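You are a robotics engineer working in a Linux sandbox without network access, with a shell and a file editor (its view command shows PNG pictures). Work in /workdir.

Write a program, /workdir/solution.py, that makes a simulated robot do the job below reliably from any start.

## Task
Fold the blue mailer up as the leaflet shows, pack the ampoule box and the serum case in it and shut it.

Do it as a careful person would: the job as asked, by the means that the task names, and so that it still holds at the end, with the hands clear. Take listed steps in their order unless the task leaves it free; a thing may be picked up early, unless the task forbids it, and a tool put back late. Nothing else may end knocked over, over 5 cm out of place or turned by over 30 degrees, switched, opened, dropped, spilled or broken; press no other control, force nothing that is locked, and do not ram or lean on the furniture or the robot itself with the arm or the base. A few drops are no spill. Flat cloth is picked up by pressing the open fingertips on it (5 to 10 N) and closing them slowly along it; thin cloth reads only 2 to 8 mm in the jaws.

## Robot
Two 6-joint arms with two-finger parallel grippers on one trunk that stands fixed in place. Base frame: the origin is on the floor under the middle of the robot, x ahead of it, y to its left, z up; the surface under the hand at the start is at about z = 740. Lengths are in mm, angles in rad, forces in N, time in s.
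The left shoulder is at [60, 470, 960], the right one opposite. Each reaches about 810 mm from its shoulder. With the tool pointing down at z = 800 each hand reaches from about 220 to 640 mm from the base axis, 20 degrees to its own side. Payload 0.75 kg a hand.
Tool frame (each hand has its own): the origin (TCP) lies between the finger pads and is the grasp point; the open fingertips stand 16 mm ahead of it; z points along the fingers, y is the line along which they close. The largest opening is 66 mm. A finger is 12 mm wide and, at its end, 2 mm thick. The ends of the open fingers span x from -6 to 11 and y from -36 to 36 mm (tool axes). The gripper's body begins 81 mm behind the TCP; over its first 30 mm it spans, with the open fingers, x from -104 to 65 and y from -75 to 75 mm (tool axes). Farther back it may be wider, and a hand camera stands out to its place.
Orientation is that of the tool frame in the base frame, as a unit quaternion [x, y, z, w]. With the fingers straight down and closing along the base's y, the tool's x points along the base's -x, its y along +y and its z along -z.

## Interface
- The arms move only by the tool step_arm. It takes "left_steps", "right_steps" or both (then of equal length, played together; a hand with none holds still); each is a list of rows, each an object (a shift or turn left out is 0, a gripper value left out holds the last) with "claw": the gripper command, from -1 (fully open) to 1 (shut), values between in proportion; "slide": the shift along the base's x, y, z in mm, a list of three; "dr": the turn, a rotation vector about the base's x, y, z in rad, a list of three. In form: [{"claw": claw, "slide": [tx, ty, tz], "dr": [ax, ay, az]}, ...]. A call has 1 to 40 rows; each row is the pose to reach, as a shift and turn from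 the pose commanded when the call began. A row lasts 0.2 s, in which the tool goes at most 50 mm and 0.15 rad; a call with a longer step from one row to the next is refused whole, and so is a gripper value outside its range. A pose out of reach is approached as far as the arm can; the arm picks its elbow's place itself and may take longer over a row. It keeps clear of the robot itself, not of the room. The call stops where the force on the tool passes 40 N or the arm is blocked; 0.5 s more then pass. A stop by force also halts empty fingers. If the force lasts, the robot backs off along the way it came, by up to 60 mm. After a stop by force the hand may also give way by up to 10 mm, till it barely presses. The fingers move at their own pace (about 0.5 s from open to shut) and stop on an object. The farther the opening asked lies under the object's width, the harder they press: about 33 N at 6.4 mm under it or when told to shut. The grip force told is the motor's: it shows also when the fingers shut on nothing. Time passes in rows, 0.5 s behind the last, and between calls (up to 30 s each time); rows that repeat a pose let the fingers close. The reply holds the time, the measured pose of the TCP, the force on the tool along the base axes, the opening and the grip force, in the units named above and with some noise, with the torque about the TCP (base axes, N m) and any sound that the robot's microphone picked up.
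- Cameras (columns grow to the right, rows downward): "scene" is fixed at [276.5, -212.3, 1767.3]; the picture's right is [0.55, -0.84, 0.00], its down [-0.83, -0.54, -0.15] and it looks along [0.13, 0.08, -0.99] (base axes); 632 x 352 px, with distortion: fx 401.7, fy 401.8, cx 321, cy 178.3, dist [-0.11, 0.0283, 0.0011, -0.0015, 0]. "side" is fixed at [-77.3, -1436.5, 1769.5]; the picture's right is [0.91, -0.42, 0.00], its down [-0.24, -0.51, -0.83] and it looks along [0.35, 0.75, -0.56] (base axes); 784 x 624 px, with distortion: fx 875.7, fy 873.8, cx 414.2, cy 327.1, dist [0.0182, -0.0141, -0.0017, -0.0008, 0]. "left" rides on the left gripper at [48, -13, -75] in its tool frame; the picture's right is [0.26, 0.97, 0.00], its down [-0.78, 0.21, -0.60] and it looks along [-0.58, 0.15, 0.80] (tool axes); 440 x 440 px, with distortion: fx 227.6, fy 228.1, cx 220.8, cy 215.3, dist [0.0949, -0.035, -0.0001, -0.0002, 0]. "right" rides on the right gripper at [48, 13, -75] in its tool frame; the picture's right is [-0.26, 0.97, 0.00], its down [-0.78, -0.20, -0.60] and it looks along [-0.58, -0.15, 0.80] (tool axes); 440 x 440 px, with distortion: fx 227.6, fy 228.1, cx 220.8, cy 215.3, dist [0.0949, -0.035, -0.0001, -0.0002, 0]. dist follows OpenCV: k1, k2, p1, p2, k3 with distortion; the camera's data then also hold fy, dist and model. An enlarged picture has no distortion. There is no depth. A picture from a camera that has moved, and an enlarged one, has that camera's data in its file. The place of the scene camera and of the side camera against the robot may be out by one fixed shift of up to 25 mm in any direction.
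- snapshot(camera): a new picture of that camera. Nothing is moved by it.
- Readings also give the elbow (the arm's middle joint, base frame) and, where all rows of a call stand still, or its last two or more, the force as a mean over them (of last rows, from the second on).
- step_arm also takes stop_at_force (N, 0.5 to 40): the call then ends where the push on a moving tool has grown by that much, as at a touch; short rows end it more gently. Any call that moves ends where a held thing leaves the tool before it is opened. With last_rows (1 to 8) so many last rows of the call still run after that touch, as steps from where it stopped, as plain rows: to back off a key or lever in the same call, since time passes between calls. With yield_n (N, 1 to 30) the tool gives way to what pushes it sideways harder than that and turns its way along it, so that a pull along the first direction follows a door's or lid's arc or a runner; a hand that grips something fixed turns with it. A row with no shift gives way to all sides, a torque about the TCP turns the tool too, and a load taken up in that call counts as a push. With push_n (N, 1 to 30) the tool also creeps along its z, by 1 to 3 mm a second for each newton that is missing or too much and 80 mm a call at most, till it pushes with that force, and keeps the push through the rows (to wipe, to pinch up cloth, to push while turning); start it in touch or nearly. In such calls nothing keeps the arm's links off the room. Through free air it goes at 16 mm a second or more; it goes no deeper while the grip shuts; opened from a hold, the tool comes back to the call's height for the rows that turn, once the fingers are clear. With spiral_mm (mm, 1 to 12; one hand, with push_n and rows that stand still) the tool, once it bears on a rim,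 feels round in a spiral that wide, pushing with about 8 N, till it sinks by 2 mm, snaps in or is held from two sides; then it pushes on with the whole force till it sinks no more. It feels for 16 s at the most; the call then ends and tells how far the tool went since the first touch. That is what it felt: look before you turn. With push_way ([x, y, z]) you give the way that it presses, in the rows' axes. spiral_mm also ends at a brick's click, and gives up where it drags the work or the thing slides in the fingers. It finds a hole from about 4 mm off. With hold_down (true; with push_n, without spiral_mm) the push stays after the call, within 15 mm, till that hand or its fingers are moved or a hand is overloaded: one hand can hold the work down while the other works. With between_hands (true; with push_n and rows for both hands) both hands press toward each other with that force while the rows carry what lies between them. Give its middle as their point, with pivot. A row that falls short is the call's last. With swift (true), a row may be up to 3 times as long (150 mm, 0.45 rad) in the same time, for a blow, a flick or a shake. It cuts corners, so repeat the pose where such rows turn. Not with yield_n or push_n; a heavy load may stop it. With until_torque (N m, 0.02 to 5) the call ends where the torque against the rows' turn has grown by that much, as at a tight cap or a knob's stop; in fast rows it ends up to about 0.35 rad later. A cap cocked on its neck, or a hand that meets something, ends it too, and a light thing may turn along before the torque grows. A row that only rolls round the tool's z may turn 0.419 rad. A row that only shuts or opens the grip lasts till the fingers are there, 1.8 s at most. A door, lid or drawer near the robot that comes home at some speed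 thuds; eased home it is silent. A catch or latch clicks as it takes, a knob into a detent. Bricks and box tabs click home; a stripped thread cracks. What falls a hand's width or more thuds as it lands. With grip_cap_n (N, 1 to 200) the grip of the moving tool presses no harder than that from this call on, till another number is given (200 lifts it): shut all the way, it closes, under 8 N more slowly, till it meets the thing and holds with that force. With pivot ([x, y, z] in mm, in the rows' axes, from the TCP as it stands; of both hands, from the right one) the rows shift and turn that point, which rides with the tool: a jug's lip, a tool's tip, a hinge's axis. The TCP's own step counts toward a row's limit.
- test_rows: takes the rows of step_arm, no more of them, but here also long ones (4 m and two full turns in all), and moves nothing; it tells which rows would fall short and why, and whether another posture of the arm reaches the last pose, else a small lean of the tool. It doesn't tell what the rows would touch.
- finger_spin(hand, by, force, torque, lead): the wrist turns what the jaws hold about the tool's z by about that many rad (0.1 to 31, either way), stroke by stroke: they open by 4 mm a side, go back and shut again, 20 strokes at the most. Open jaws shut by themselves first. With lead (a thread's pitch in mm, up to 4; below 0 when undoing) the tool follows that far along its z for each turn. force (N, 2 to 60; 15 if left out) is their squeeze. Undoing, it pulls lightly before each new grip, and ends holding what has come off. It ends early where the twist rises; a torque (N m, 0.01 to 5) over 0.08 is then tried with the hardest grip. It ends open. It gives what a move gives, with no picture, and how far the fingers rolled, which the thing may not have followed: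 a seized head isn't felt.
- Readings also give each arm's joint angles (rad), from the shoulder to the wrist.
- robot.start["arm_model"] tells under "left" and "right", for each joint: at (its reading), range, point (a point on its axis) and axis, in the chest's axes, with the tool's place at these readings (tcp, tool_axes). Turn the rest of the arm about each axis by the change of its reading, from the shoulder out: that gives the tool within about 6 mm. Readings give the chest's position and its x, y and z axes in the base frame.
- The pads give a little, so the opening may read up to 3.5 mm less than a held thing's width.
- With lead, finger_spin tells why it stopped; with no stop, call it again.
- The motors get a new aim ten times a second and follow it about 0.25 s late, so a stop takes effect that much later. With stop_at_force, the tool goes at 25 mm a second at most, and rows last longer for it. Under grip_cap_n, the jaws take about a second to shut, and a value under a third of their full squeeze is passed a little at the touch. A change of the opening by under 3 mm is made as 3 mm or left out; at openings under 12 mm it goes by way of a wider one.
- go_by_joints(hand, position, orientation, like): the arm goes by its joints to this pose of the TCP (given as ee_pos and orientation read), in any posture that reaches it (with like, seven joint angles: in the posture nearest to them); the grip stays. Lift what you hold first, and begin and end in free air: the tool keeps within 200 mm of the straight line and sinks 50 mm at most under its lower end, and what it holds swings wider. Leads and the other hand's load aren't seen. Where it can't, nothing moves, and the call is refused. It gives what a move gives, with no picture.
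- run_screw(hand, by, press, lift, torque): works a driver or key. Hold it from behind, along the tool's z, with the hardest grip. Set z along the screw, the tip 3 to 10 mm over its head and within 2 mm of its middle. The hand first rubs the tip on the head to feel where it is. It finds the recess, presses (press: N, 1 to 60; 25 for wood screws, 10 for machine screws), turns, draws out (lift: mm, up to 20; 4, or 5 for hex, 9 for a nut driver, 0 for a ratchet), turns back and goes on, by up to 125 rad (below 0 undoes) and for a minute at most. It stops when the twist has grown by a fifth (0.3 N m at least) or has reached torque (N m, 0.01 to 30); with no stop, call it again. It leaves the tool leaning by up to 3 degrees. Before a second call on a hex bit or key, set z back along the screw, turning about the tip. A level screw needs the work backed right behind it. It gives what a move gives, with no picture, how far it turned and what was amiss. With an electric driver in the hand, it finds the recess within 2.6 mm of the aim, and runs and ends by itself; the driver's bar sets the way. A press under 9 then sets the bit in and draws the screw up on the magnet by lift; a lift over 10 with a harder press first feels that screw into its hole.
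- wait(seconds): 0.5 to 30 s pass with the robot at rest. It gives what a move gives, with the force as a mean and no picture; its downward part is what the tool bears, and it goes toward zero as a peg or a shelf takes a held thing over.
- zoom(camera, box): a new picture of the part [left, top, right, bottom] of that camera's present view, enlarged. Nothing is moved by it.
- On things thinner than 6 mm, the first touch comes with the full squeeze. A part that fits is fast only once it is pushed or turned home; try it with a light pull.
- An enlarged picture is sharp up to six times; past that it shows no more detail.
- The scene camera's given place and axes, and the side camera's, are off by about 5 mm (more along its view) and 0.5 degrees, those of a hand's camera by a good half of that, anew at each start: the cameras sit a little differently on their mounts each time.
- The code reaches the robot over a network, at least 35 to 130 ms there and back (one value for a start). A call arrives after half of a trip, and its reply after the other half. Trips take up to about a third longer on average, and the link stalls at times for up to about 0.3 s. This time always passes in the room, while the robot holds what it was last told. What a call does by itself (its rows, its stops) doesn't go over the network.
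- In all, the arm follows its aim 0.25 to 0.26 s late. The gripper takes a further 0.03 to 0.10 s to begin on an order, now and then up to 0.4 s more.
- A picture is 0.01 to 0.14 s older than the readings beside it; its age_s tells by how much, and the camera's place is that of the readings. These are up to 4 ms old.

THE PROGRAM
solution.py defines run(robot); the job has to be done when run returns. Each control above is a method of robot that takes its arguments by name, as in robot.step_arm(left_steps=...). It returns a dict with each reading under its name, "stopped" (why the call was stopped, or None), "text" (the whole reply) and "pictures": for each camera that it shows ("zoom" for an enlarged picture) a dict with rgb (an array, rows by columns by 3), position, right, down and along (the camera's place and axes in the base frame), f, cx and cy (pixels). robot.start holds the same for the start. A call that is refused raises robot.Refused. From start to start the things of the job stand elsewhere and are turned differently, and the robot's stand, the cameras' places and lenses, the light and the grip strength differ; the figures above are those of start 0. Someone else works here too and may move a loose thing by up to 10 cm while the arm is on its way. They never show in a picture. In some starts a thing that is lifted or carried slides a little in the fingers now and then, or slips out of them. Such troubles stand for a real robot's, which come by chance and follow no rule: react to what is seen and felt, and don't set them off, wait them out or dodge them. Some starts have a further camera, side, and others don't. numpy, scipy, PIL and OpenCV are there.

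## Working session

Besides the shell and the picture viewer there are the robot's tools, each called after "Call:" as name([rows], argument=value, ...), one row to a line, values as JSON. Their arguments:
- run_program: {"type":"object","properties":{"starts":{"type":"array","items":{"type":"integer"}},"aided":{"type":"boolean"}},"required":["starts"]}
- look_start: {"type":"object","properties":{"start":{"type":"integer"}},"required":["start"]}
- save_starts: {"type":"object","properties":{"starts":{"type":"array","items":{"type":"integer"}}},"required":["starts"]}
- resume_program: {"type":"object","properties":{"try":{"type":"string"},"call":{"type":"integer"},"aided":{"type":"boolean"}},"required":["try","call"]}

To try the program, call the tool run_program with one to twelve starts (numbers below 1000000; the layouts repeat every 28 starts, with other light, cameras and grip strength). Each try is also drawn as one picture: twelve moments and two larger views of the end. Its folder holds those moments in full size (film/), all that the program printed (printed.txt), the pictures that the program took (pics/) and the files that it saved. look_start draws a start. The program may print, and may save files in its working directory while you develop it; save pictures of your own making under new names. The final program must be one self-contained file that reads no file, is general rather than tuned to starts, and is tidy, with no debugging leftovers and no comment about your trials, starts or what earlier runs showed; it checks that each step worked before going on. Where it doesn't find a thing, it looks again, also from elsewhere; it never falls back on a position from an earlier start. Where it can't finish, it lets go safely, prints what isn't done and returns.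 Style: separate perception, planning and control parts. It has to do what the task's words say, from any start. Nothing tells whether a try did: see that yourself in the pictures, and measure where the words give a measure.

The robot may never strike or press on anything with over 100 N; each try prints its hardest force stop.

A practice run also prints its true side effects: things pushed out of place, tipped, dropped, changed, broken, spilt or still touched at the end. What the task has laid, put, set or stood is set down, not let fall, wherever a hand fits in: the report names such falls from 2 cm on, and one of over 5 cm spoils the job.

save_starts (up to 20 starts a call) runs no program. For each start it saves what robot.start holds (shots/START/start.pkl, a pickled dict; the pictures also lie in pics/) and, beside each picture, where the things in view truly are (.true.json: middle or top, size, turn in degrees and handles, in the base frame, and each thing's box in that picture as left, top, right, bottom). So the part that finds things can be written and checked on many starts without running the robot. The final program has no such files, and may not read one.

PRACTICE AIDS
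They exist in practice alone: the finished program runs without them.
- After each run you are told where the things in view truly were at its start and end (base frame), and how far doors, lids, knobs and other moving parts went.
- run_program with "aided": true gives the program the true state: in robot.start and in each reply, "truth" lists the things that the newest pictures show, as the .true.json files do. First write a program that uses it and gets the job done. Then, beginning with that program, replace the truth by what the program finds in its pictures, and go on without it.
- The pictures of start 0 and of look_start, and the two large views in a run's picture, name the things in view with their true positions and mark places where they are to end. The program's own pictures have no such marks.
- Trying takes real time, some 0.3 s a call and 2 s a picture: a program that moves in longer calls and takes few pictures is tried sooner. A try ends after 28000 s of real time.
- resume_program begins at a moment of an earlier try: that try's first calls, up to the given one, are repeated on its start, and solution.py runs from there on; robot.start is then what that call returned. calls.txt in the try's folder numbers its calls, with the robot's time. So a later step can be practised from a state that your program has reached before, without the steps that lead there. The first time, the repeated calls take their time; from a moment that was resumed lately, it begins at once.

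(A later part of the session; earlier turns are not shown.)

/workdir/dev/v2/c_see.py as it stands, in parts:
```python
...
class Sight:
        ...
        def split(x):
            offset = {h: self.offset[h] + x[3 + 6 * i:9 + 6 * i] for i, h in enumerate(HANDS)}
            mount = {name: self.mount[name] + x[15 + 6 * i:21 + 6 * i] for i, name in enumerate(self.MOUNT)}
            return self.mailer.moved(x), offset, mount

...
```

```bash
cd /workdir/dev/v2; cat d_plan.py
```

```text
# ====================================================================== planning

OPEN, SHUT = 66.0, 0.0
WALL_TOP = 65.0


class Unreachable(Exception):
    pass


def shell(near, far, pitch=11.0):
    """Points on the sides and ends of a tapered block between two rectangles (x0, x1, y0, y1, z)."""
    near, far, out = np.array(near, float), np.array(far, float), []
    layers = math.ceil(abs(near[4] - far[4]) / pitch) + 1
    for k, t in enumerate(np.linspace(0, 1, layers)):
        x0, x1, y0, y1, z = near + t * (far - near)
        xs, ys = (np.linspace(a, b, math.ceil(abs(b - a) / pitch) + 1) for a, b in ((x0, x1), (y0, y1)))
        out += [(x, y, z) for x in xs for y in ys if k in (0, layers - 1) or x in (x0, x1) or y in (y0, y1)]
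    return np.array(out)


FINGER = np.vstack([shell((-3, 8, 0, 2, 16), (-23, 25, 5, 26, -32)), shell((-31, 31, 7, 26, -46), (-27, 27, 7, 26, -80), 16)])
PALM = np.vstack([shell((-25, 25, -75, 75, -81), (-25, 25, -75, 75, -111), 17), shell((-104, -25, -25, 25, -81), (-104, -25, -25, 25, -135), 17),
                  shell((25, 65, -25, 25, -72), (25, 65, -25, 25, -100), 17), shell((-35, 35, -35, 35, -111), (-35, 35, -35, 35, -220), 24)])


def hull(T, opening):
    finger = FINGER + [0, opening / 2, 0]
    return apply(T, np.vstack([finger, finger * [1, -1, 1], PALM]))


def posture(hand, T):
    """The joint angles for a pose; the wrist is always bent the same way, so that it never passes through its straight line."""
    for q in ARMS[hand].solutions(T):
        if q[4] > 0 and ARMS[hand].margin(q) > 0.02:
            return q
    raise Unreachable('the %s hand cannot reach where it has to' % hand)


def off_fixtures(pts):
    """How far points are from the robot's stand, the leaflet, and the things at the table's left end."""
    x, y, z = (pts - UP * TABLE_Z).T
    return np.min([np.maximum(x - 183, z - 92), 640 + z / 4 - x, np.maximum(330 - y, z - 90)])


def ease(hand, poses):
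    """How freely the arm takes the poses: 1 where it is clear of the fixtures, its full stretch, its limits and a straight wrist."""
    arm = ARMS[hand]
    try:
        path = [posture(hand, T) for T in poses]
    except Unreachable:
        return -9.0
    slack = [(arm.upper + arm.fore - np.linalg.norm(arm.links(q)[1] - arm.shoulder)) / 20 for q in path]
    return min(1.0, *slack, *(min(arm.margin(q) / 0.15, q[4] / 0.4) for q in path), *(off_fixtures(hull(T, OPEN)) / 15 for T in poses))


def joint_line(a, b, step=0.07):
    n = max(1, math.ceil(np.max(np.abs(b - a) * [1, 1, 1, 0.6, 0.6, 0.55]) / step))
    return a + (b - a) * (np.arange(1, n + 1) / n)[:, None]


def bearing(azimuth):
    return np.array([math.cos(rad(azimuth)), math.sin(rad(azimuth)), 0.0])


def pointing(azimuth, tilt, roll, lean=0.0):
    """Tool rotation: the fingers tilt from straight down towards the azimuth and close across it (roll 0, 180) or along it (90)."""
    along = bearing(azimuth) * math.sin(rad(tilt)) - UP * math.cos(rad(tilt))
    return rot(EX, rad(lean)) @ rot(along, rad(roll)) @ axes(along, bearing(azimuth - 90))


def rest_pose(hand):
    return frame(pointing(0, 0, 180), [330, SIDE[hand] * 430, 1020])


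def lookouts(hands):
    """Hands and poses from which to look over the table."""
    for x, y, roll in ((330, 430, 180), (400, 330, 90), (400, 330, 270), (300, 150, 180)):
        for hand in hands:
            yield hand, frame(pointing(0, 0, roll), [x, SIDE[hand] * y, 1020])


class Room:
    """What a hand keeps clear of on its way: the table with what stands on and round it, the mailer and the other hand."""
    MARGIN = 25.0

    def __init__(self, hand, mailer, other_hand, load):
        self.hand, self.mailer, self.other_hand = hand, mailer, cKDTree(other_hand)
        self.load = np.zeros((0, 3)) if load is None else load.corners()

    def clearance(self, T, opening):
        pts = np.vstack([hull(T, opening), apply(T, self.load)])
        table, other = pts[:, 2].min() - TABLE_Z - 25, self.other_hand.query(pts, distance_upper_bound=80)[0].min() - 12
        return min(table, other, off_fixtures(pts), self.mailer.distance(pts).min() if self.mailer else np.inf)

    def shortfall(self, path, opening):
        """By how much a joint path comes too near to something; near its ends it may be as near as they are."""
        poses = [ARMS[self.hand].forward(q) for q in (*path[::2], path[-1])]
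        have = np.array([self.clearance(T, opening) for T in poses])
        gone = np.cumsum([0] + [gap(A, B) @ np.array([1, 80]) for A, B in zip(poses, poses[1:])])
        need = np.minimum(self.MARGIN, np.minimum(have[0] + 0.1 * gone, have[-1] + 0.1 * (gone[-1] - gone)) - 3)
        return np.max(need - have)

    def route(self, start, goal, opening):
        """A joint path from one posture to another: straight if that is free, else by a wider way."""
        arm, best = ARMS[self.hand], None
        for out, up in ((0, 0), (0, 50), (60, 30), (0, 120), (130, 40), (100, 120), (200, 100), (0, 200)):
            try:
                via = [posture(self.hand, shifted(arm.forward(q), [0, SIDE[self.hand] * out, up])) for q in (start, goal)]
            except Unreachable:
                continue
            stops = [start, *via, goal] if out or up else [start, goal]
            path = np.vstack([start] + [joint_line(a, b) for a, b in zip(stops, stops[1:])])
            found = self.shortfall(path, opening), path[1:]
            best = found if best is None or found[0] < best[0] else best
            if best[0] <= 0:
                break
        if best is None or best[0] > 18:
            raise Unreachable('the %s hand has no free way' % self.hand)
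        return best[1]

    def vantages(self, focus):
        """Poses from which the hand's camera sees a point well, the best first."""
        best = ((70, 23, 260), (115, 23, 260), (45, 15, 250), (90, 5, 250), (80, 15, 310), (60, 0, 290))
        for azimuth, tilt, distance in (*best, *itertools.product((40, 85, 15), (28, 12, 40), (300, 380))):
            R = pointing(-SIDE[self.hand] * azimuth, tilt, 180)
            T = frame(R, focus - R @ (np.array([-0.42, 0.11 * SIDE[self.hand], 0.9]) * distance + [48, -13 * SIDE[self.hand], -75]))
            if ease(self.hand, [T]) > 0.7 and self.clearance(T, OPEN) > self.MARGIN:
                yield T


def survey_postures(hand, mailer, count=8):
    """Postures, as unlike each other as may be, in which the hand's camera looks at the flat blank."""
    arm, found = ARMS[hand], []
    for X, Y, height in ((20, -20, 190), (20, 70, 190), (130, -20, 190), (130, 70, 190), (150, 20, 230), (190, -20, 200), (90, 150, 220), (200, 60, 250)):
        if height > 190 and len(found) >= 3 * count:
            break
        for azimuth, tilt, roll in itertools.product(range(0, 360, 60 if height == 190 else 30), (10, 40), range(0, 360, 45)):
            R = pointing(azimuth, tilt, roll)
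            along = R @ [-0.58, 0.15 * SIDE[hand], 0.8]
            T = frame(R, apply(mailer.T, [-SIDE[hand] * X, Y, 0]) + along / min(along[2], -0.1) * height - R @ [48, -13 * SIDE[hand], -75])
            if along[2] < -0.78 and T[2, 3] > TABLE_Z + 90 and 290 < T[0, 3] < 500:
                found += [q for q in arm.solutions(T) if arm.margin(q) > 0.2 and q[4] > 0.45 and abs(q[3]) < 1.3 and abs(q[5]) < 2.4]
    if len(found) < count:
        raise Unreachable('the %s hand cannot look at the mailer' % hand)
    found, chosen = np.array(found), [posture(hand, rest_pose(hand))]
    for _ in range(count):
        chosen.append(found[np.argmax(np.min([np.linalg.norm((found - q) * [2, 1, 1, 1.5, 1.5, 0.6], axis=1) for q in chosen], axis=0))])
    return sorted(chosen[1:], key=lambda q: q[5] * SIDE[hand])


class Stroke:
    """Poses for a hand to pass, with the opening of the fingers and the force that they are to exert (one, or one for each pose).

    With a pace, the poses are corners of a path that is taken in steps of that length. The last pose is held for dwell more rows.
    settle marks an end in free air, where the arm's sag can be measured; cap limits the grip.
    A plan is a list of strokes; the first one is reached by any free way."""

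    def __init__(self, poses, opening=None, push=None, pace=None, dwell=0, settle=False, cap=200):
        self.poses = poses if isinstance(poses, list) else [poses]
        self.opening, self.push, self.pace, self.dwell, self.settle, self.cap = opening, push, pace, dwell, settle, cap


class Bench:
    """The mailer as one hand works on it: plans are written for the right side and mirrored for the left hand."""

    def __init__(self, hand, mailer):
        self.hand, self.mailer, self.mirror = hand, mailer, np.diag([-SIDE[hand], 1, 1])

    def name(self, part):
        return part if part in PANELS else self.hand + ' ' + part

    def angle(self, part):
        return self.mailer.angles[self.name(part)]

    def upright(self):
        return min(self.angle('back'), self.angle('front'))

    def on(self, part, point, angles):
        """Where a point of the flat blank gets to when some creases have the given angles."""
        folded = self.mailer.placed(np.eye(4)).folded({self.name(crease): angle for crease, angle in angles.items()})
        return self.mirror @ apply(folded.frames()[self.name(part)], self.mirror @ point)

    def lift(self, part, X, Y):
        """How far a point of the flat blank has risen."""
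        return self.on(part, [X, Y, 0], {})[2]

    def vec(self, v):
        return self.mailer.T[:3, :3] @ self.mirror @ np.asarray(v, float)

    def pose(self, R, tip, finger=0.0):
        """The tool's pose with a fingertip, which stands that far along the tool's y, at the given point."""
        flip = self.mirror[0, 0]
        R = self.mirror @ R @ np.diag([1, flip, 1])
        return self.mailer.T @ frame(R, self.mirror @ np.asarray(tip, float) - R @ [2.5, finger * flip, 16])


# Where a hand holds the mailer down: the point, the ways in which the fingers may stand (azimuths, tilts, roll, lean), opening, force.
HOLDS = {'outer wall': ((135, -10, 3.5), ((150, 180, 210, 240), (5, 12, 20, 28, 36), 180, 0), SHUT, 12),
         'floor side': ((55, 0, 3.5), ((180, 165, 195), (20, 28, 12, 36), 180, 0), OPEN, 15),
         'lid': ((45, 190, 3.5), ((180, 165, 150), (20, 28, 36, 44), 180, 0), OPEN, 15),
         'floor front': ((60, -35, 3.5), ((155, 170, 140), (20, 28, 12), 180, 0), 50, 15),
         'floor back': ((25, 25, 3.5), ((180, 170), (44,), 180, 0), 30, 14),
         'inner wall': ((182, -10, 3.5), ((180, 165, 195), (32, 38, 26), 180, 0), 50, 15),
         'floor middle': ((30, -5, 3.5), ((180,), (0,), 90, 10), 44, 15),
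         'floor end': ((45, -3, 3.5), ((180,), (4,), 0, 6), 36, 16),
         'wall top': ((87, -20, WALL_TOP + 1), ((170,), (30, 24), 180, 0), 36, 18),
         'wall top, aslant': ((91, -18, WALL_TOP), ((176,), (48,), 180, 0), 56, 17)}


def hold_pose(bench, hold, then=np.eye(4)):
    """The pose for a hold, and its ease there and after the move 'then'."""
    point, (azimuths, tilts, roll, lean), _, _ = HOLDS[hold]
    found = []
    for tilt, azimuth in itertools.product(tilts, azimuths):
        R = pointing(azimuth, tilt, roll, lean)
        T = bench.pose(R, point + R[:, 0] * 5.5 * np.sign(R[2, 0]))
        found.append((T, ease(bench.hand, [T, then @ T, shifted(T, UP * 110 - T[:3, 2] * 40)])))
    return max(found, key=lambda pair: pair[1])


def plan_hold(T, hold):
    opening, force = HOLDS[hold][2:]
    return [Stroke(shifted(T, UP * 100 - T[:3, 2] * 40), opening), Stroke(shifted(T, UP * 12), pace=20, settle=True),
            Stroke([shifted(T, UP * 6), T, T, T, T], push=np.outer([0, 0, 0.3, 0.7, 1], -UP * force))]


def plan_release(T, lift=10):
    return [Stroke([shifted(T, UP * lift), shifted(T, UP * lift - T[:3, 2] * 110)], pace=20)]


def slide_moves(mailer, place):
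    """Moves that take the mailer to a place, keeping it as far from the leaflet as its start and its goal allow."""
    def near_edge(T):
        return np.vstack(mailer.placed(T).outlines())[:, 0].min()

    way, first, last = line(mailer.T, place, 8, 0.04), near_edge(mailer.T), near_edge(place)
    shares = np.minimum(np.arange(1, len(way) + 1) / len(way) * (2 if last < first else 1), 1)
    return [shifted(T, EX * (first + (last - first) * share - near_edge(T))) @ inv(mailer.T) for T, share in zip(way, shares)]


def plan_slide(mailer, place):
    """For each hand the hold and its pose, and the moves that slide the mailer to a place; a hand alone only shifts it."""
    def grips(moves):
        found = {}
        for hand in HANDS:
            bench = Bench(hand, mailer)
            if not 10 < bench.angle('outer') < 80:
                hold = 'outer wall' if bench.angle('outer') < 10 else 'wall top'
                T, freedom = hold_pose(bench, hold, moves[-1])
                found.update({hand: (hold, T)} if freedom > 0.2 else {})
        return found, moves

    both = grips(slide_moves(mailer, place))
    return both if len(both[0]) == 2 else grips(slide_moves(mailer, frame(mailer.T[:3, :3], (place[:3, 3] + mailer.T[:3, 3]) / 2)))


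def plan_pry(bench, flap):
    """Breaks a flat flap's crease: one finger nicks the edge off the table, then gets under it and lifts it."""
    edge, azimuth, length, top, finger, grip = {'inner': ((221.6, 0, 0), 180, 63, 48, 1, 4), 'wing': ((134.8, 192, 0), 180, 53, 31, 1, 4),
                                                'front': ((30, -121, 0), 90, 62, 39, -1, 6)}[flap]
    R, out = pointing(azimuth, 9, 90 * finger), -bearing(azimuth)

    def at(angle, off, up=0.0):
        arc = (out * math.cos(rad(angle)) + UP * math.sin(rad(angle))) * (length + off)
        return bench.pose(R, edge - out * length + arc + UP * (1.5 + up), 33 * finger)

    plan, inward = [Stroke(at(0, 15, 80), OPEN)], -bench.vec(out)
    for cap, angles in ((grip, [2, 4]), (grip + 1, np.linspace(3, top, 9))):
        plan += [Stroke(at(0, 6, 10), pace=15, dwell=2, settle=True),
                 Stroke([at(0, 4, up) for up in (4, 0, -1.5, -1.5)], push=np.outer([0, 0, 1, 2], -UP)),
                 Stroke(at(0, 3, -1.5), 44, push=inward * 1.5 - UP * 3, dwell=4, cap=cap),
                 Stroke([at(angle, 2) for angle in angles], push=inward * 2.5, cap=cap),
                 Stroke(at(angles[-1], 10), OPEN, pace=3, dwell=2, cap=cap)]
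    return plan + [Stroke(at(top, 15, 40), pace=30)]


def plan_back(bench, top):
    """Folds the back wall, with one finger under the lid's wing."""
    marks, turns = [0, 15, 80, 145], [pointing(180, 55, 90), pointing(180, 55, 90, 15), pointing(180, 45, 0), pointing(180, 45, 0, -5)]

    def at(angle):
        k = max(1, np.searchsorted(marks, angle))
        R = blend(frame(turns[k - 1]), frame(turns[k]), (angle - marks[k - 1]) / (marks[k] - marks[k - 1]))[:3, :3]
        return bench.pose(R, bench.on('lid', [100, 192, -1], {'back': angle, 'lid': min(8, angle)}) + UP * max(0, 5 - 2 * angle), 33)

    def wedge(X, Z):
        return bench.pose(turns[0], [X, 192, Z], 33)
< truncated lines 291-326 >
...ch.angle(wall + ' ear') - 20), -10, *np.linspace(5, 152, 14))]
    return [Stroke(shifted(path[0], bench.vec([50, 0, 25])), SHUT), Stroke(path[0], pace=20, settle=True), Stroke(path, pace=30),
            Stroke(path[:7:-1] + [shifted(path[8], -path[8][:3, 2] * 80)], pace=30)]


def ear_edge(bench, wall, angle, ear=100):
    """The point of an ear's top edge on which a cinching finger lies."""
    return bench.on(wall + ' ear', [134.8, 108.9 if wall == 'back' else -108.9, 1.5], {wall: angle, wall + ' ear': ear})


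def across(bench, rear, fore):
    """The pose and the opening with which the fingers lie on two such points."""
    opening, y = min(OPEN, np.linalg.norm(rear - fore) - 5), unit(rear - fore)
    R = axes(np.cross(y, np.cross(pointing(180, 70.5, 0)[:, 2], y)), -y)
    return bench.pose(R, rear - R @ [14.4, -2.5, -25], -opening / 2), opening


def plan_cinch(bench):
    """Lays the fingers on the top edges of one side's ears and closes them: that stands both walls upright and holds the mailer."""
    back, front, back_ear, front_ear = (bench.angle(part) for part in ('back', 'front', 'back ear', 'front ear'))
    fore = ear_edge(bench, 'front', front, front_ear)
    spanned = next((a for a in np.arange(back, 95) if np.linalg.norm(ear_edge(bench, 'back', a, back_ear) - fore) < 71), 95)

    def hooked(angle, lift, up=0.0):
        rear, way = ear_edge(bench, 'back', angle, back_ear) + UP * up, fore - ear_edge(bench, 'back', spanned, back_ear)
        way[2] = fore[2] + lift + up - rear[2]
        return across(bench, rear, rear + unit(way) * 71)[0]

    closing = [across(bench, ear_edge(bench, 'back', a, b), ear_edge(bench, 'front', c, d))
               for a, b, c, d in dense([(spanned, back_ear, front, front_ear), (96, 100, 89, 100)], 8)[1:]]
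    return [Stroke(shifted(hooked(back, 11, 45), bench.vec([30, 0, 0])), OPEN), Stroke(hooked(back, 11, 10), pace=15, settle=True),
            Stroke([hooked(back, 11, up) for up in (5, 0, 0, 0)], push=np.outer([0, 1, 3, 4], -UP)),
            Stroke([hooked(angle, 11) for angle in np.linspace(back, spanned, 8)], push=-UP * 4),
            Stroke([hooked(spanned, lift) for lift in (7, 3, 0, -1, -1)], push=np.outer([4, 4, 5, 6, 7], -UP)),
            Stroke([T for T, _ in closing], [opening for _, opening in closing], push=np.outer(np.linspace(8, 14, 8), -UP))]


def walls_ready(bench, leeway):
    """A side flap rolls only between walls that lean out a very little: else it lands on their ears, or on their top edges."""
    return abs(bench.angle('front') - 86.8) < 2.3 + leeway and abs(bench.angle('back') - 87.3) < 2.3 + leeway


def plan_trim(bench, T, opening):
    """Moves the cinching fingers, and with them the ears under them, so as to set both walls as a side flap needs them."""
    have = np.array([bench.angle('back'), bench.angle('front')])
    (A, wide), (B, wanted) = (across(bench, ear_edge(bench, 'back', back), ear_edge(bench, 'front', front))
                              for back, front in (have, have + np.clip([87.3, 86.8] - have, -3, 3)))
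    goal = frame(B[:3, :3] @ A[:3, :3].T @ T[:3, :3], T[:3, 3] + B[:3, 3] - A[:3, 3])
    change = math.copysign(max(abs(wanted - wide), 3.2), wanted - wide)
    return [Stroke([blend(T, goal, t) for t in (0.25, 0.5, 0.75, 1)], opening + change if abs(wanted - wide) > 1.9 else None, dwell=2)]


def under_flap(bench, outer, inner, along, off):
    """A point behind a side flap's inner wall; inner is the sum of its two upper creases."""
    return bench.on('inner', [161.1 + along, 0, 1.5 - off], {'outer': outer, 'top': inner / 2, 'inner': inner / 2})


def plan_raise_side(bench):
    """Wedges a finger deep under a side flap and raises the outer wall; then the finger goes up the flap and bends it inward."""
    def at(X, Z, tilt=52):
        return bench.pose(pointing(178, tilt, 90, np.interp(Z, [15, 60], [0, 8])), [X, -15, Z], 33)

    low = np.clip(bench.lift('inner', 221.6, 0) / 2, 3.5, 7)
    raising = [at(93.2 + 86 * math.cos(angle), 1.5 + 86 * math.sin(angle)) for angle in np.radians(np.linspace(8, 95, 22))]
    keys = [(86, 87, 52), (79, 98, 52), (67, 97, 52), (55, 89, 52), (47, 78, 50), (44, 67, 48)][:6 if bench.upright() > 83 else 4]
    bending = [at(*key) for key in dense(keys, 3)[1:]]
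    return [Stroke(at(255, 70), OPEN), Stroke(at(236, low + 8), pace=15, settle=True), Stroke([at(228, low), at(205, low), at(181, 9)], pace=5),
            Stroke(raising + bending), Stroke([at(55, 92), at(85, 112), at(150, 120), at(220, 110)], pace=15)]


def astride(bench, height, opening=9.0, tilt=0.0):
    """The pose with one finger down the outside of an upright side wall, and the other one in the box."""
    return bench.pose(pointing(180, tilt, 90, 14), [96, 0, height], max(opening, 9) / 2)


def plan_roll_side(bench):
    """Rolls a side flap over the ears and down into the box, and ends with its two walls between the fingers.

    A finger behind the inner wall rolls it; a flap that is curled already is stood up by a finger behind its outer wall."""
    def behind(outer, inner, opening=OPEN, off=2.5):
        overhang = 21 * math.tan(rad(max(0, 109 - outer - inner)))
        tip = under_flap(bench, outer, inner, np.interp(inner, [90, 140], [39, 45]), off + overhang)
        return bench.pose(pointing(180, np.interp(inner, [100, 140], [8, 0]), 90, 14), tip, -opening / 2)

    def forked(outer):
        tip = bench.on('outer', [np.interp(outer, [50, 90], [151, 146]), 0, -1], {'outer': outer})
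        return bench.pose(pointing(180, np.interp(outer, [65, 90], [19, 10]), 90, 14), tip, 28)

    first, closing = np.array([bench.angle('outer'), bench.angle('top') + bench.angle('inner')]), [60, 54, 49, 44, 40]
    if first[1] < 75:
        keys = [first + ((90, 95) - first) * share for share in (0, 0.25, 0.5, 0.75, 1)] + [(90, 120), (90, 140)]
        path, near = [behind(*key) for key in dense(keys, 3)], [shifted(behind(*first, off=25), UP * 25), behind(*first, off=12)]
        opening, down = OPEN, [behind(90, 140, opening) for opening in closing]
    else:
        path = [forked(outer) for outer in np.linspace(first[0], 90, 12)]
        near = [shifted(path[0], bench.vec([8, 0, up])) for up in (60, 25)]
        path, opening, closing = [shifted(path[0], bench.vec([6, 0, 2]))] + path, 56, [56, 52, 48, 44, 40]
        down = [blend(path[-1], behind(90, 140, 40), share) for share in np.linspace(0.2, 1, 5)]
    squeeze = plan_squeeze(bench)[1]
    return [Stroke(shifted(near[0], bench.vec([60, -20, 15])), opening), Stroke(near, pace=15, settle=True), Stroke(path, pace=15),
            Stroke(down + squeeze.poses, closing + squeeze.opening, push=squeeze.push)]


def plan_squeeze(bench):
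    """Eases the grip on a rolled flap and squeezes its two walls together, with the inner fingertip low on the inner one."""
    openings = [36, 32, 28, 24, 20, 16, 12, 8, 4, 0, 0, 0]
    poses = [astride(bench, np.interp(opening, [20, 36], [21, 28]), opening, np.interp(opening, [20, 36], [-6, 0])) for opening in openings]
    return [Stroke(astride(bench, 30, 42), 42, pace=10, dwell=3), Stroke(poses, openings, push=-UP * 2)]


def plan_latch(bench):
    """Presses a squeezed flap down, so that its tabs go into their slots."""
    return [Stroke(astride(bench, height, tilt=tilt), push=-UP * force, dwell=2) for height, tilt, force in ((20, -2, 8), (18, 2, 14), (16, 4, 22))]


def plan_unhand_side(bench, opening):
    return [Stroke(astride(bench, 26, opening - 20), opening, pace=30, dwell=3),
            Stroke([astride(bench, 115, opening - 20), shifted(astride(bench, 115), bench.vec([130, -20, 0]))], pace=20)]


def plan_seat(bench):
    """Presses a rolled wall's top strip down."""
    def at(X, Y, Z):
        return bench.pose(pointing(180, 0, 90, 14), [X, Y, Z])

    return [Stroke(at(200, -20, 110), SHUT), Stroke([at(87, 0, 100), at(87, 0, 75)], pace=20, settle=True),
            Stroke([at(87, 0, 70)] + [at(87, 0, WALL_TOP + 1)] * 5, push=np.outer([0, 0, 6, 14, 20, 20], -UP)),
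            Stroke([at(87, 0, 70), at(87, 0, 100), at(200, -20, 110)], pace=25)]


def plan_pinch_fold(at, first, top, away):
    """Pinches a flap and turns it about its crease; at(angle, off) is the pose for that, drawn off the flap by so much."""
    rest = first + 0.53 * (top - first)
    return [Stroke(shifted(at(first, 35), away), 36), Stroke(at(first, 35), pace=25, settle=True), Stroke(at(first, 0), pace=10),
            Stroke(at(first, 0), SHUT, dwell=3), Stroke([at(angle, 0) for angle in (*np.linspace(first, top, 17)[1:], *np.linspace(top, rest, 8))]),
            Stroke(at(rest, 0), 26, dwell=2), Stroke([at(rest, 32), shifted(at(rest, 32), away)], pace=20)]


def lid_lean(bench):
    return bench.angle('back') + bench.angle('lid') - 90


def plan_tuck(bench):
    def at(angle, off):
        return bench.pose(pointing(180, 88, 0, angle + lid_lean(bench)), bench.on('tuck', [58 + off, 264.9, 1.5], {'tuck': angle}))

    return plan_pinch_fold(at, bench.angle('tuck'), 112, bench.vec([75, 0, 0]))


def plan_bend_wing(bench, top):
    """Bends a wing with fingers that come from above; they lean away from the tuck where that is bent already."""
    def at(angle, off):
        R = pointing(180 - angle, 27 if bench.angle('tuck') > 20 else 10, 180, lid_lean(bench))
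        return bench.pose(R, bench.on('wing', [121, 203 + off, 1.5], {'wing': angle}))

    return plan_pinch_fold(at, bench.angle('wing'), top, bench.vec([80, 0, 0]))


def plan_wing(bench, dwell):
    """Sweeps a wing in and squeezes it flat against the lid, so that it springs back to a right angle."""
    R = pointing(180, 72, 180)

    def at(angle, opening=OPEN):
        point = [81.6 + np.interp(angle, [60, 120], [42, 36]), np.interp(angle, [60, 120], [181, 188]), -2]
        return bench.pose(R, bench.on('wing', point, {'wing': angle}), opening / 2)

    first, aside = bench.angle('wing') - 50, bench.vec([85, 0, 20])
    squeeze = [(135, 54), (138, 42), (145, 30), (155, 21), (165, 14), (170, 10)]
    leave = [(160, 30), (140, 50), (120, OPEN), (100, OPEN), (85, OPEN), (70, OPEN)]
    return [Stroke(shifted(at(first), aside), OPEN), Stroke(at(first), pace=20, settle=True),
            Stroke([at(angle) for angle in np.linspace(first + 10, 135, 15)]),
            Stroke([at(*key) for key in squeeze + squeeze[-1:]], [opening for _, opening in squeeze] + [SHUT], dwell=dwell),
            Stroke([at(*key) for key in leave], [opening for _, opening in leave]), Stroke(shifted(at(70), aside), pace=25)]


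def plan_shut(bench):
    """Two plans: one finger pushes the lid while the other keeps the tuck bent, until that is inside; then the lid is pushed home."""
    def turn(lid):
        return pointing(180, 12, 0, np.interp(lid, [0, 50], [0, 18]))

    def on_lid(lid, Y):
        return bench.on('lid', [20, Y, -1.5], {'lid': lid})

    def span(lid, tuck):
        """The point on the tuck, and the opening and the place on the lid for the other finger."""
        point = bench.on('tuck', [20, 266.9, -1.5], {'lid': lid, 'tuck': tuck})
        ways = np.column_stack([turn(lid)[:, 1], on_lid(lid, 120) - on_lid(lid, 121)])
        opening, along = np.linalg.solve(ways[1:], (on_lid(lid, 120) - point)[1:])
        return point, np.clip(opening, 20, OPEN), 120 + along

    def forked(lid, tuck, opening=None):
        point, needed, _ = span(lid, tuck)
        return bench.pose(turn(lid), point, -(opening or needed) / 2)

    lid, tuck = bench.angle('lid'), bench.angle('tuck')
    keys = [(lid + 3, 100)] + [key for key in ((lid + 12, 108), (35, 110), (45, 114)) if lid + 11 < key[0] < 50]
    keys = dense(keys + [(max(53, lid + 5), 122), (max(58, lid + 6), 122), (63, 122), (68, 114)], 4)
    _, opening, Y = span(*keys[-1])

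    def pushing(lid, opening=OPEN):
        return bench.pose(turn(lid), on_lid(lid, Y), opening / 2)

    first, widen = forked(lid, tuck, 56), np.linspace(opening, OPEN, 3)
    guide = [Stroke(shifted(first, bench.vec([60, 15, 50])), 56), Stroke(shifted(first, UP * 30), pace=20, settle=True),
             Stroke([forked(lid, angle, 56) for angle in np.linspace(tuck, 95, 5)]),
             Stroke([forked(*key) for key in keys], [span(*key)[1] for key in keys])]
    home = [Stroke([pushing(68, opening) for opening in widen], widen), Stroke([pushing(angle) for angle in np.linspace(70, 90, 8)]),
            Stroke(pushing(90), push=-UP * 8, dwell=15), Stroke([pushing(88), pushing(60)], pace=5), Stroke(shifted(pushing(60), UP * 50), pace=20)]
    return guide, home


def plan_press_lid(bench):
    def at(Z):
        return bench.pose(pointing(180, 0, 90, 10), [0, -42, Z])

    return [Stroke(at(140), 50), Stroke(at(105), pace=20, settle=True), Stroke(at(68), pace=6),
            Stroke([at(66), at(64), at(64), at(64)], push=np.outer([2, 5, 10, 10], -UP)), Stroke([at(66), at(120)], pace=6)]


def grasp_pose(block, way):
    """Fingers across a block's width; way tells which of its ends the hand faces, and how far the hand leans along it."""
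    R = rot(UP, rad(heading(block.T) + way[0])) @ pointing(180, 0, 90, way[1])
    return frame(R, block.T[:3, 3] - R @ [2.5, 0, 16] - UP * (block.size[2] / 2 - 3.5))


def placing_pose(hand, load, place, leans):
    """The tool's pose that sets a load on a place, as level as the allowed leans of the hand let it."""
    def pose(turn):
        R = (place @ lying(0, 0, 0, turn) @ inv(load.T))[:3, :3]
        lean = math.asin(R[2, 0])
        R = R @ rot(EY, np.clip(lean, *np.radians(leans)) - lean)
        pts = np.vstack([load.corners(), [[-3, 0, 17], [8, 0, 17]]]) @ R.T
        return frame(R, place[:3, 3] - [*(R @ load.T[:3, 3])[:2], pts[:, 2].min()])

    return max(map(pose, (0, 180)), key=lambda T: ease(hand, [T, shifted(T, UP * 90)]) + 0.5 * T[0, 0])


def easiest_way(hand, block):
    def merit(way):
        T = grasp_pose(block, way)
        return ease(hand, [T, shifted(T, UP * 100)]) + 0.05 * T[0, 0] + 0.02 * way[1]

    return max(itertools.product((90, -90), (14, 5, -4)), key=merit)


def in_the_way(block):
    """Whether a block lies where the flat blank and the hands beside it have to go."""
    x, y, _ = block.corners().T
    return bool(np.any((y > -365) & (y < np.interp(x, [440, 500], [290, 175]))))


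def leaves_room(block):
    """Whether a block, given in the mailer's frame, lies in the box and clear of the lid's flaps."""
    X, Y, Z = block.corners().T
    return np.abs(X).max() < 76 and Y.min() > -53 and Y.max() < 60 and Z.max() < 57 and np.ptp(X) < 66


def plan_shove(bench, start, end):
    """Pushes what lies in the box away from the hand's side, with the back of the shut fingers."""
    def at(X, Z):
        return bench.pose(pointing(180, 8, 90, 14), [X, 4, Z])

    return [Stroke(at(190, 110), SHUT), Stroke([at(start + 15, 100), at(start + 15, 30)], pace=20, settle=True),
            Stroke([at(start + 12, 11), at(end + 5.5, 11), at(start + 15, 14)], pace=5), Stroke([at(start + 15, 100), at(190, 110)], pace=25)]
```

```bash
cd /workdir/dev/v2; cat e_control.py; cat t_see.py; cat /workdir/runs/067_start12/calls.txt | head -40 | cut -c1-160
```

```text
# ====================================================================== control

class Setback(Exception):
    """Something went wrong that a new attempt may put right."""


class Rig:
    """Both arms and the cameras. Poses and joint angles are true ones: the errors that the pictures have shown are allowed for.

    aim holds the joint readings wanted, and cmd the pose commanded, which leads the aim by the joints' sag and friction."""
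    FRICTION = np.array([2.5, 18.0, 9.0, 4.0, 4.0, 4.0]) / 1000
    SAG = np.array([0.0, -22.0, -3.0, 0.0, 0.0, 0.0]) / 1000
    STIFFNESS = np.array([130.0, 250.0, 300.0, 50.0, 80.0, 10.0])

    def __init__(self, robot, sight):
        self.robot, self.sight, self.now = robot, sight, robot.start
        self.cmd = {h: self.read_pose(h) for h in HANDS}
        self.aim = {h: self.read_joints(h) for h in HANDS}
        self.bias = {h: self.SAG.copy() for h in HANDS}
        self.way = {h: np.zeros(6) for h in HANDS}
        self.cap = {h: 200 for h in HANDS}
        self.load = {h: None for h in HANDS}
        self.clicks = 0
        self.scene = self.snapshot('scene')

    def read_pose(self, hand):
        return frame(Rot.from_quat(self.now[hand + '_orientation']).as_matrix(), self.now[hand + '_ee_pos'])

    def read_joints(self, hand):
        return np.delete(np.array(self.now[hand + '_joint angles']), 2)

    def opening(self, hand):
        return self.now[hand + '_opening']

    def pose(self, hand):
        return ARMS[hand].forward(self.read_joints(hand) + self.sight.offset[hand])

    def joints(self, hand):
        return self.aim[hand] + self.sight.offset[hand]

    def target(self, hand):
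        return ARMS[hand].forward(self.joints(hand))

    def room(self, hand):
        other = OTHER[hand]
        return Room(hand, self.sight.mailer, hull(self.pose(other), self.opening(other)), self.load[hand])

    def rows(self, hand, path, opening=None):
        """For each posture: the readings aimed at, the way in which each joint drags, the pose to command and the opening."""
        out, last, way = [], self.aim[hand], self.way[hand]
        for q, width in zip(path - self.sight.offset[hand], np.broadcast_to(opening, len(path))):
            way, last = np.clip(way + (q - last) / 0.002, -1, 1), q
            out.append((q, way, ARMS[hand].forward(q + self.bias[hand] + way * self.FRICTION), width))
        return out

    def stroke_rows(self, hand, stroke):
        poses = polyline(self.target(hand), stroke.poses, stroke.pace) if stroke.pace else stroke.poses
        path = np.array([posture(hand, T) for T in poses])
        if stroke.push is not None:
            path += [ARMS[hand].torques(q, force) / self.STIFFNESS for q, force in zip(path, np.broadcast_to(stroke.push, (len(path), 3)))]
        rows = self.rows(hand, path, stroke.opening)
        return rows + rows[-1:] * stroke.dwell

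    def step(self, hand, T, opening):
        row = {'slide': (T[:3, 3] - self.cmd[hand][:3, 3]).tolist(), 'dr': rotvec(T[:3, :3] @ self.cmd[hand][:3, :3].T).tolist()}
        return row if opening is None else {**row, 'claw': float(np.clip(1 - opening / 33, -1, 1))}

    def play(self, rows, cap=200):
        """Plays rows of equal number for one hand or both, in as many calls as that takes."""
        rows = {hand: list(part) for hand, part in rows.items()}
        while any(rows.values()):
            last, steps, taken = dict(self.cmd), {hand: [] for hand in rows}, 0
            for together in zip(*rows.values()):
                parts = max(len(line(last[hand], row[2], 49.0, 0.148)) for hand, row in zip(rows, together))
                if taken and any(len(part) + parts > 40 for part in steps.values()):
                    break
                for hand, (_, _, T, opening) in zip(rows, together):
                    steps[hand] += [self.step(hand, blend(last[hand], T, (k + 1) / parts), opening) for k in range(parts)]
                    last[hand] = T
                taken += 1
            options = {'grip_cap_n': cap} if any(self.cap[hand] != cap for hand in rows) else {}
            self.now = self.robot.step_arm(**{hand + '_steps': part for hand, part in steps.items()}, **options)
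            self.clicks += sum('click' in line for line in self.now['text'].splitlines() if line.startswith('heard'))
            for hand, part in rows.items():
                self.aim[hand], self.way[hand], self.cmd[hand], _ = part[taken - 1]
                self.cap[hand] = cap
            if self.now['stopped']:
                taken = self.after_stop(rows, taken)
            rows = {hand: part[taken:] for hand, part in rows.items()}

    def after_stop(self, rows, taken):
        """The number of rows done, where the stop was only for a flap that got away from the fingers."""
        for hand in rows:
            self.aim[hand], self.cmd[hand] = self.read_joints(hand), self.read_pose(hand)
        if 'left the tool' not in self.now['stopped'] or any(self.load[hand] is not None for hand in rows):
            raise Setback(self.now['stopped'])
        return max(1, int(np.argmin([np.linalg.norm(row[0] - self.aim[hand]) for row in rows[hand][:taken]])))

    def settle(self, hand, gain):
        """In free air, takes what is left of the joints' error into their bias."""
        self.bias[hand] = np.clip(self.bias[hand] + gain * (self.aim[hand] - self.read_joints(hand)), -0.06, 0.06)

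    def perform(self, hand, strokes):
        for stroke in strokes:
            self.play({hand: self.stroke_rows(hand, stroke)}, stroke.cap)
            if stroke.settle:
                self.settle(hand, 0.7)

    def swing(self, hand, path, opening=None):
        self.play({hand: self.rows(hand, path, opening)})
        self.settle(hand, 0.4)

    def travel(self, hand, T, opening=None):
        """Goes to a pose by a free way."""
        if gap(self.target(hand), T) @ np.array([1, 100]) > 1:
            self.swing(hand, self.room(hand).route(self.joints(hand), posture(hand, T), max(self.opening(hand), opening or 0)), opening)

    def approach(self, hand, plan):
        """Makes sure that a plan is within reach, and goes to its start."""
        for stroke in plan:
            for T in stroke.poses:
                posture(hand, T)
        self.travel(hand, plan[0].poses[0], plan[0].opening)

    def anchor(self, hand):
        """Goes to the rest pose by the joints, after which the commanded pose is known exactly."""
        q = posture(hand, rest_pose(hand)) - self.sight.offset[hand]
        T = ARMS[hand].forward(q)
        self.now = self.robot.go_by_joints(hand=hand, position=T[:3, 3].tolist(), orientation=Rot.from_matrix(T[:3, :3]).as_quat().tolist(),
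                                           like=np.insert(q, 2, 0.0).tolist())
        self.cmd[hand], self.aim[hand] = T, q

    def wait(self, seconds):
        self.now = self.robot.wait(seconds=seconds)

    def snapshot(self, name):
        return Camera(self.robot.snapshot(camera=name)['pictures'][name])

    def view(self, name):
        return View(name, self.snapshot(name), self.sight.grey[name], self.read_joints(name) if name in HANDS else None)

    def overview(self, pts, margin=25):
        """The scene camera's picture, enlarged round the points."""
        pts = np.vstack([pts + corner * 2 * margin for corner in Block.CORNERS])
        box = self.scene.box_round(pts, self.scene.T @ nudge(self.sight.mount['scene']))
        return View('scene', Camera(self.robot.zoom(camera='scene', box=box)['pictures']['zoom']), self.sight.grey['scene'])
import pickle, json, glob, time
exec(''.join(open('/workdir/dev/v2/'+f).read() for f in ('a_math.py','b_model.py','c_see.py')))
np.set_printoptions(precision=1, suppress=True, linewidth=200)
for s in range(14):
    st=pickle.load(open(f'shots/{s}/start.pkl','rb')); T={}
    for f in glob.glob(f'shots/{s}/pics/*.true.json'):
        d=json.load(open(f))
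        for t in (d if isinstance(d,list) else d.get('things',d)): T[t['name']]=t
    S=Sight(); cam=Camera(st['pictures']['scene']); v=View('scene',cam,table_colour([cam]))
    t0=time.time(); m,share=S.search(v,Mailer(lying(350,-100,740,-90))); t1=time.time()
    fit=S.refine([v],m,10,{},[6,4,3]); S.mailer=fit.mailer; t2=time.time()
    t=T['blue mailer']
    print(s,'share %.2f'%share,m.T[:2,3]-t['centre'][:2],'%.0f'%(heading(m.T)-t['yaw']),'| fit',fit.mailer.T[:2,3]-t['centre'][:2],'%.1f %.2f'%(heading(fit.mailer.T)-t['yaw'],fit.share()),'%.1fs %.1fs'%(t1-t0,t2-t1),end=' ')
    for n in GOODS:
        p=S.spot([v],n); b=None if p is None else S.block([v],n,p)
        print('|',n[0],None if p is None else p[:2]-T[n]['centre'][:2], None if b is None else (b.T[:2,3]-T[n]['centre'][:2],round((heading(b.T)-T[n]['yaw']+90)%180-90),b.size[2]),end=' ')
    print('%.1fs'%(time.time()-t2))
1 0.1 s snapshot
2 2.5 s go_by_joints
3 3.7 s go_by_joints
4 3.8 s snapshot
5 4.0 s snapshot
6 4.8 s zoom
7 13.1 s step_arm
8 13.2 s snapshot
9 15.2 s step_arm
10 15.3 s snapshot
11 17.3 s step_arm
12 17.4 s snapshot
13 22.1 s step_arm
14 22.2 s snapshot
15 25.2 s step_arm
16 25.3 s snapshot
17 27.9 s step_arm
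18 28.1 s snapshot
19 31.1 s step_arm
20 31.2 s snapshot
21 33.2 s step_arm
22 33.3 s snapshot
23 37.5 s step_arm
24 45.2 s step_arm
25 45.3 s snapshot
26 49.9 s step_arm
27 50.0 s snapshot
28 52.8 s step_arm
29 52.9 s snapshot
30 56.1 s step_arm
31 56.3 s snapshot
32 59.9 s step_arm
33 60.0 s snapshot
34 64.0 s step_arm
35 64.1 s snapshot
36 70.2 s step_arm
37 70.3 s snapshot
38 72.9 s step_arm
39 73.0 s snapshot
40 81.0 s step_arm
```

View /workdir/runs/067_start12/pics/000_scene.png

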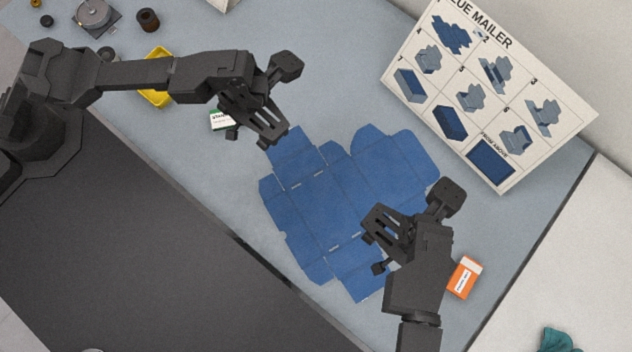

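```bash
cd /workdir; cat runs/067_start12/pics/009_left.json | head -c 900; echo; python3 - <<'E'
import cv2,glob,numpy as np
fs=sorted(glob.glob('runs/067_start12/pics/0[0-5]*_*.png'))
fs=[f for f in fs if 6<=int(f.split('/')[-1][:3])<=50]
ims=[cv2.resize(cv2.imread(f),(260,260)) for f in fs]
for im,f in zip(ims,fs): cv2.putText(im,f.split('/')[-1],(4,16),0,0.5,(0,255,255),1)
ims+= [0*ims[0]]*(-len(ims)%6)
cv2.imwrite('tmp/a.png',np.vstack([np.hstack(ims[i:i+6]) for i in range(0,len(ims),6)]))
E
cat dev/v2/a_math.py | sed -n 95,184p
```

```text
{"position": [341.7, -66.1, 925.6], "right": [0.1958, -0.9673, 0.1612], "down": [-0.978, -0.2049, -0.0414], "along": [0.0731, -0.1496, -0.986], "f": 227.6, "cx": 220.8, "cy": 215.3, "fy": 228.1, "dist": [0.0949, -0.035, -0.0001, -0.0002, 0], "model": "radial", "age_s": 0.046}


def lying(x, y, z, yaw):
    return frame(rot(UP, rad(yaw)), [x, y, z])


def line(A, B, step=30.0, turn=0.12):
    distance, angle = gap(A, B)
    n = max(1, math.ceil(distance / step), math.ceil(angle / turn))
    return [blend(A, B, (i + 1) / n) for i in range(n)]


def polyline(A, poses, step=30.0):
    return [T for start, end in zip([A] + poses, poses) for T in line(start, end, step)]


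def dense(keys, n):
    """Rows of numbers with n steps from each given row to the next."""
    keys = np.array(keys, float)
    t = np.arange((len(keys) - 1) * n + 1) / n
    return np.column_stack([np.interp(t, np.arange(len(keys)), column) for column in keys.T])


# ====================================================================== models

class Kinematics:
    """Closed-form model of one arm: yaw, two pitches and a spherical wrist."""
    LOW = np.array([-3.054, -1.815, 0.035, -3.054, -1.832, -3.054])
    HIGH = np.array([3.054, 1.221, 3.106, 3.054, 2.199, 3.054])
    TO_TOOL = np.array([[0.0, 0, 1], [0, 1, 0], [-1, 0, 0]])

    def __init__(self, hand):
        self.sign = np.array([-SIDE[hand], 1, 1, -SIDE[hand], 1, -SIDE[hand]])
        self.shoulder = np.array([60.0, 470.0 * SIDE[hand], 960.0])
        self.upper, self.bend, self.fore, self.tool = math.hypot(60, 300), math.atan2(60, 300), 300.0, 199.7

    def links(self, q):
        """The elbow's place, the wrist's place and the tool's pose."""
        a = q * self.sign
        R1 = rot(UP, a[0])
        elbow = self.shoulder + R1 @ rot(EY, a[1] + self.bend) @ [0, 0, self.upper]
        R3 = R1 @ rot(EY, a[1] + a[2] - math.pi / 2)
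        wrist = elbow + R3[:, 0] * self.fore
        R = R3 @ rot(EX, a[3]) @ rot(EY, a[4]) @ rot(EX, a[5]) @ self.TO_TOOL
        return elbow, wrist, frame(R, wrist + R[:, 2] * self.tool)

    def forward(self, q):
        return self.links(q)[2]

    def solutions(self, T):
        w = T[:3, 3] - T[:3, 2] * self.tool - self.shoulder
        r, d = math.hypot(w[0], w[1]), np.linalg.norm(w)
        if d >= self.upper + self.fore - 0.5 or d < 60:
            return []
        lift = math.acos((self.upper ** 2 + d * d - self.fore ** 2) / (2 * self.upper * d))
        knee = math.acos((self.upper ** 2 + self.fore ** 2 - d * d) / (2 * self.upper * self.fore))
        a0 = math.atan2(w[1], w[0])
        a1 = math.atan2(r, w[2]) - lift - self.bend
        a2 = math.pi - knee + self.bend
        M = (rot(UP, a0) @ rot(EY, a1 + a2 - math.pi / 2)).T @ T[:3, :3] @ self.TO_TOOL.T
        out = []
        for s in (1, -1):
            a4 = s * math.acos(np.clip(M[0, 0], -1, 1))
            a3 = math.atan2(s * M[1, 0], -s * M[2, 0])
            a5 = math.atan2(s * M[0, 1], s * M[0, 2])
            out.append(np.array([a0, a1, a2, a3, a4, a5]) * self.sign)
        return out

    def torques(self, q, force):
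        """Joint torques (N m) that make the fingertips exert the force."""
        tips = np.array([apply(self.forward(q + d), [0, 0, 16]) for d in np.vstack([np.zeros(6), np.eye(6) * 1e-4])])
        return (tips[1:] - tips[0]) @ force * 10

    def margin(self, q):
        """How far the nearest joint limit is."""
        return float(np.min(np.minimum(q - self.LOW, self.HIGH - q)))

    def follow(self, q, poses):
        """Joint path along the poses from q; None where it leaves the reach or jumps."""
        out = []
        for T in poses:
            found = [q + wrap(s - q) for s in self.solutions(T)]
            if not found:
                return None
            q = min(found, key=lambda s: np.abs(s - q).sum())
            out.append(q)
        return np.array(out)


ARMS = {h: Kinematics(h) for h in HANDS}
```

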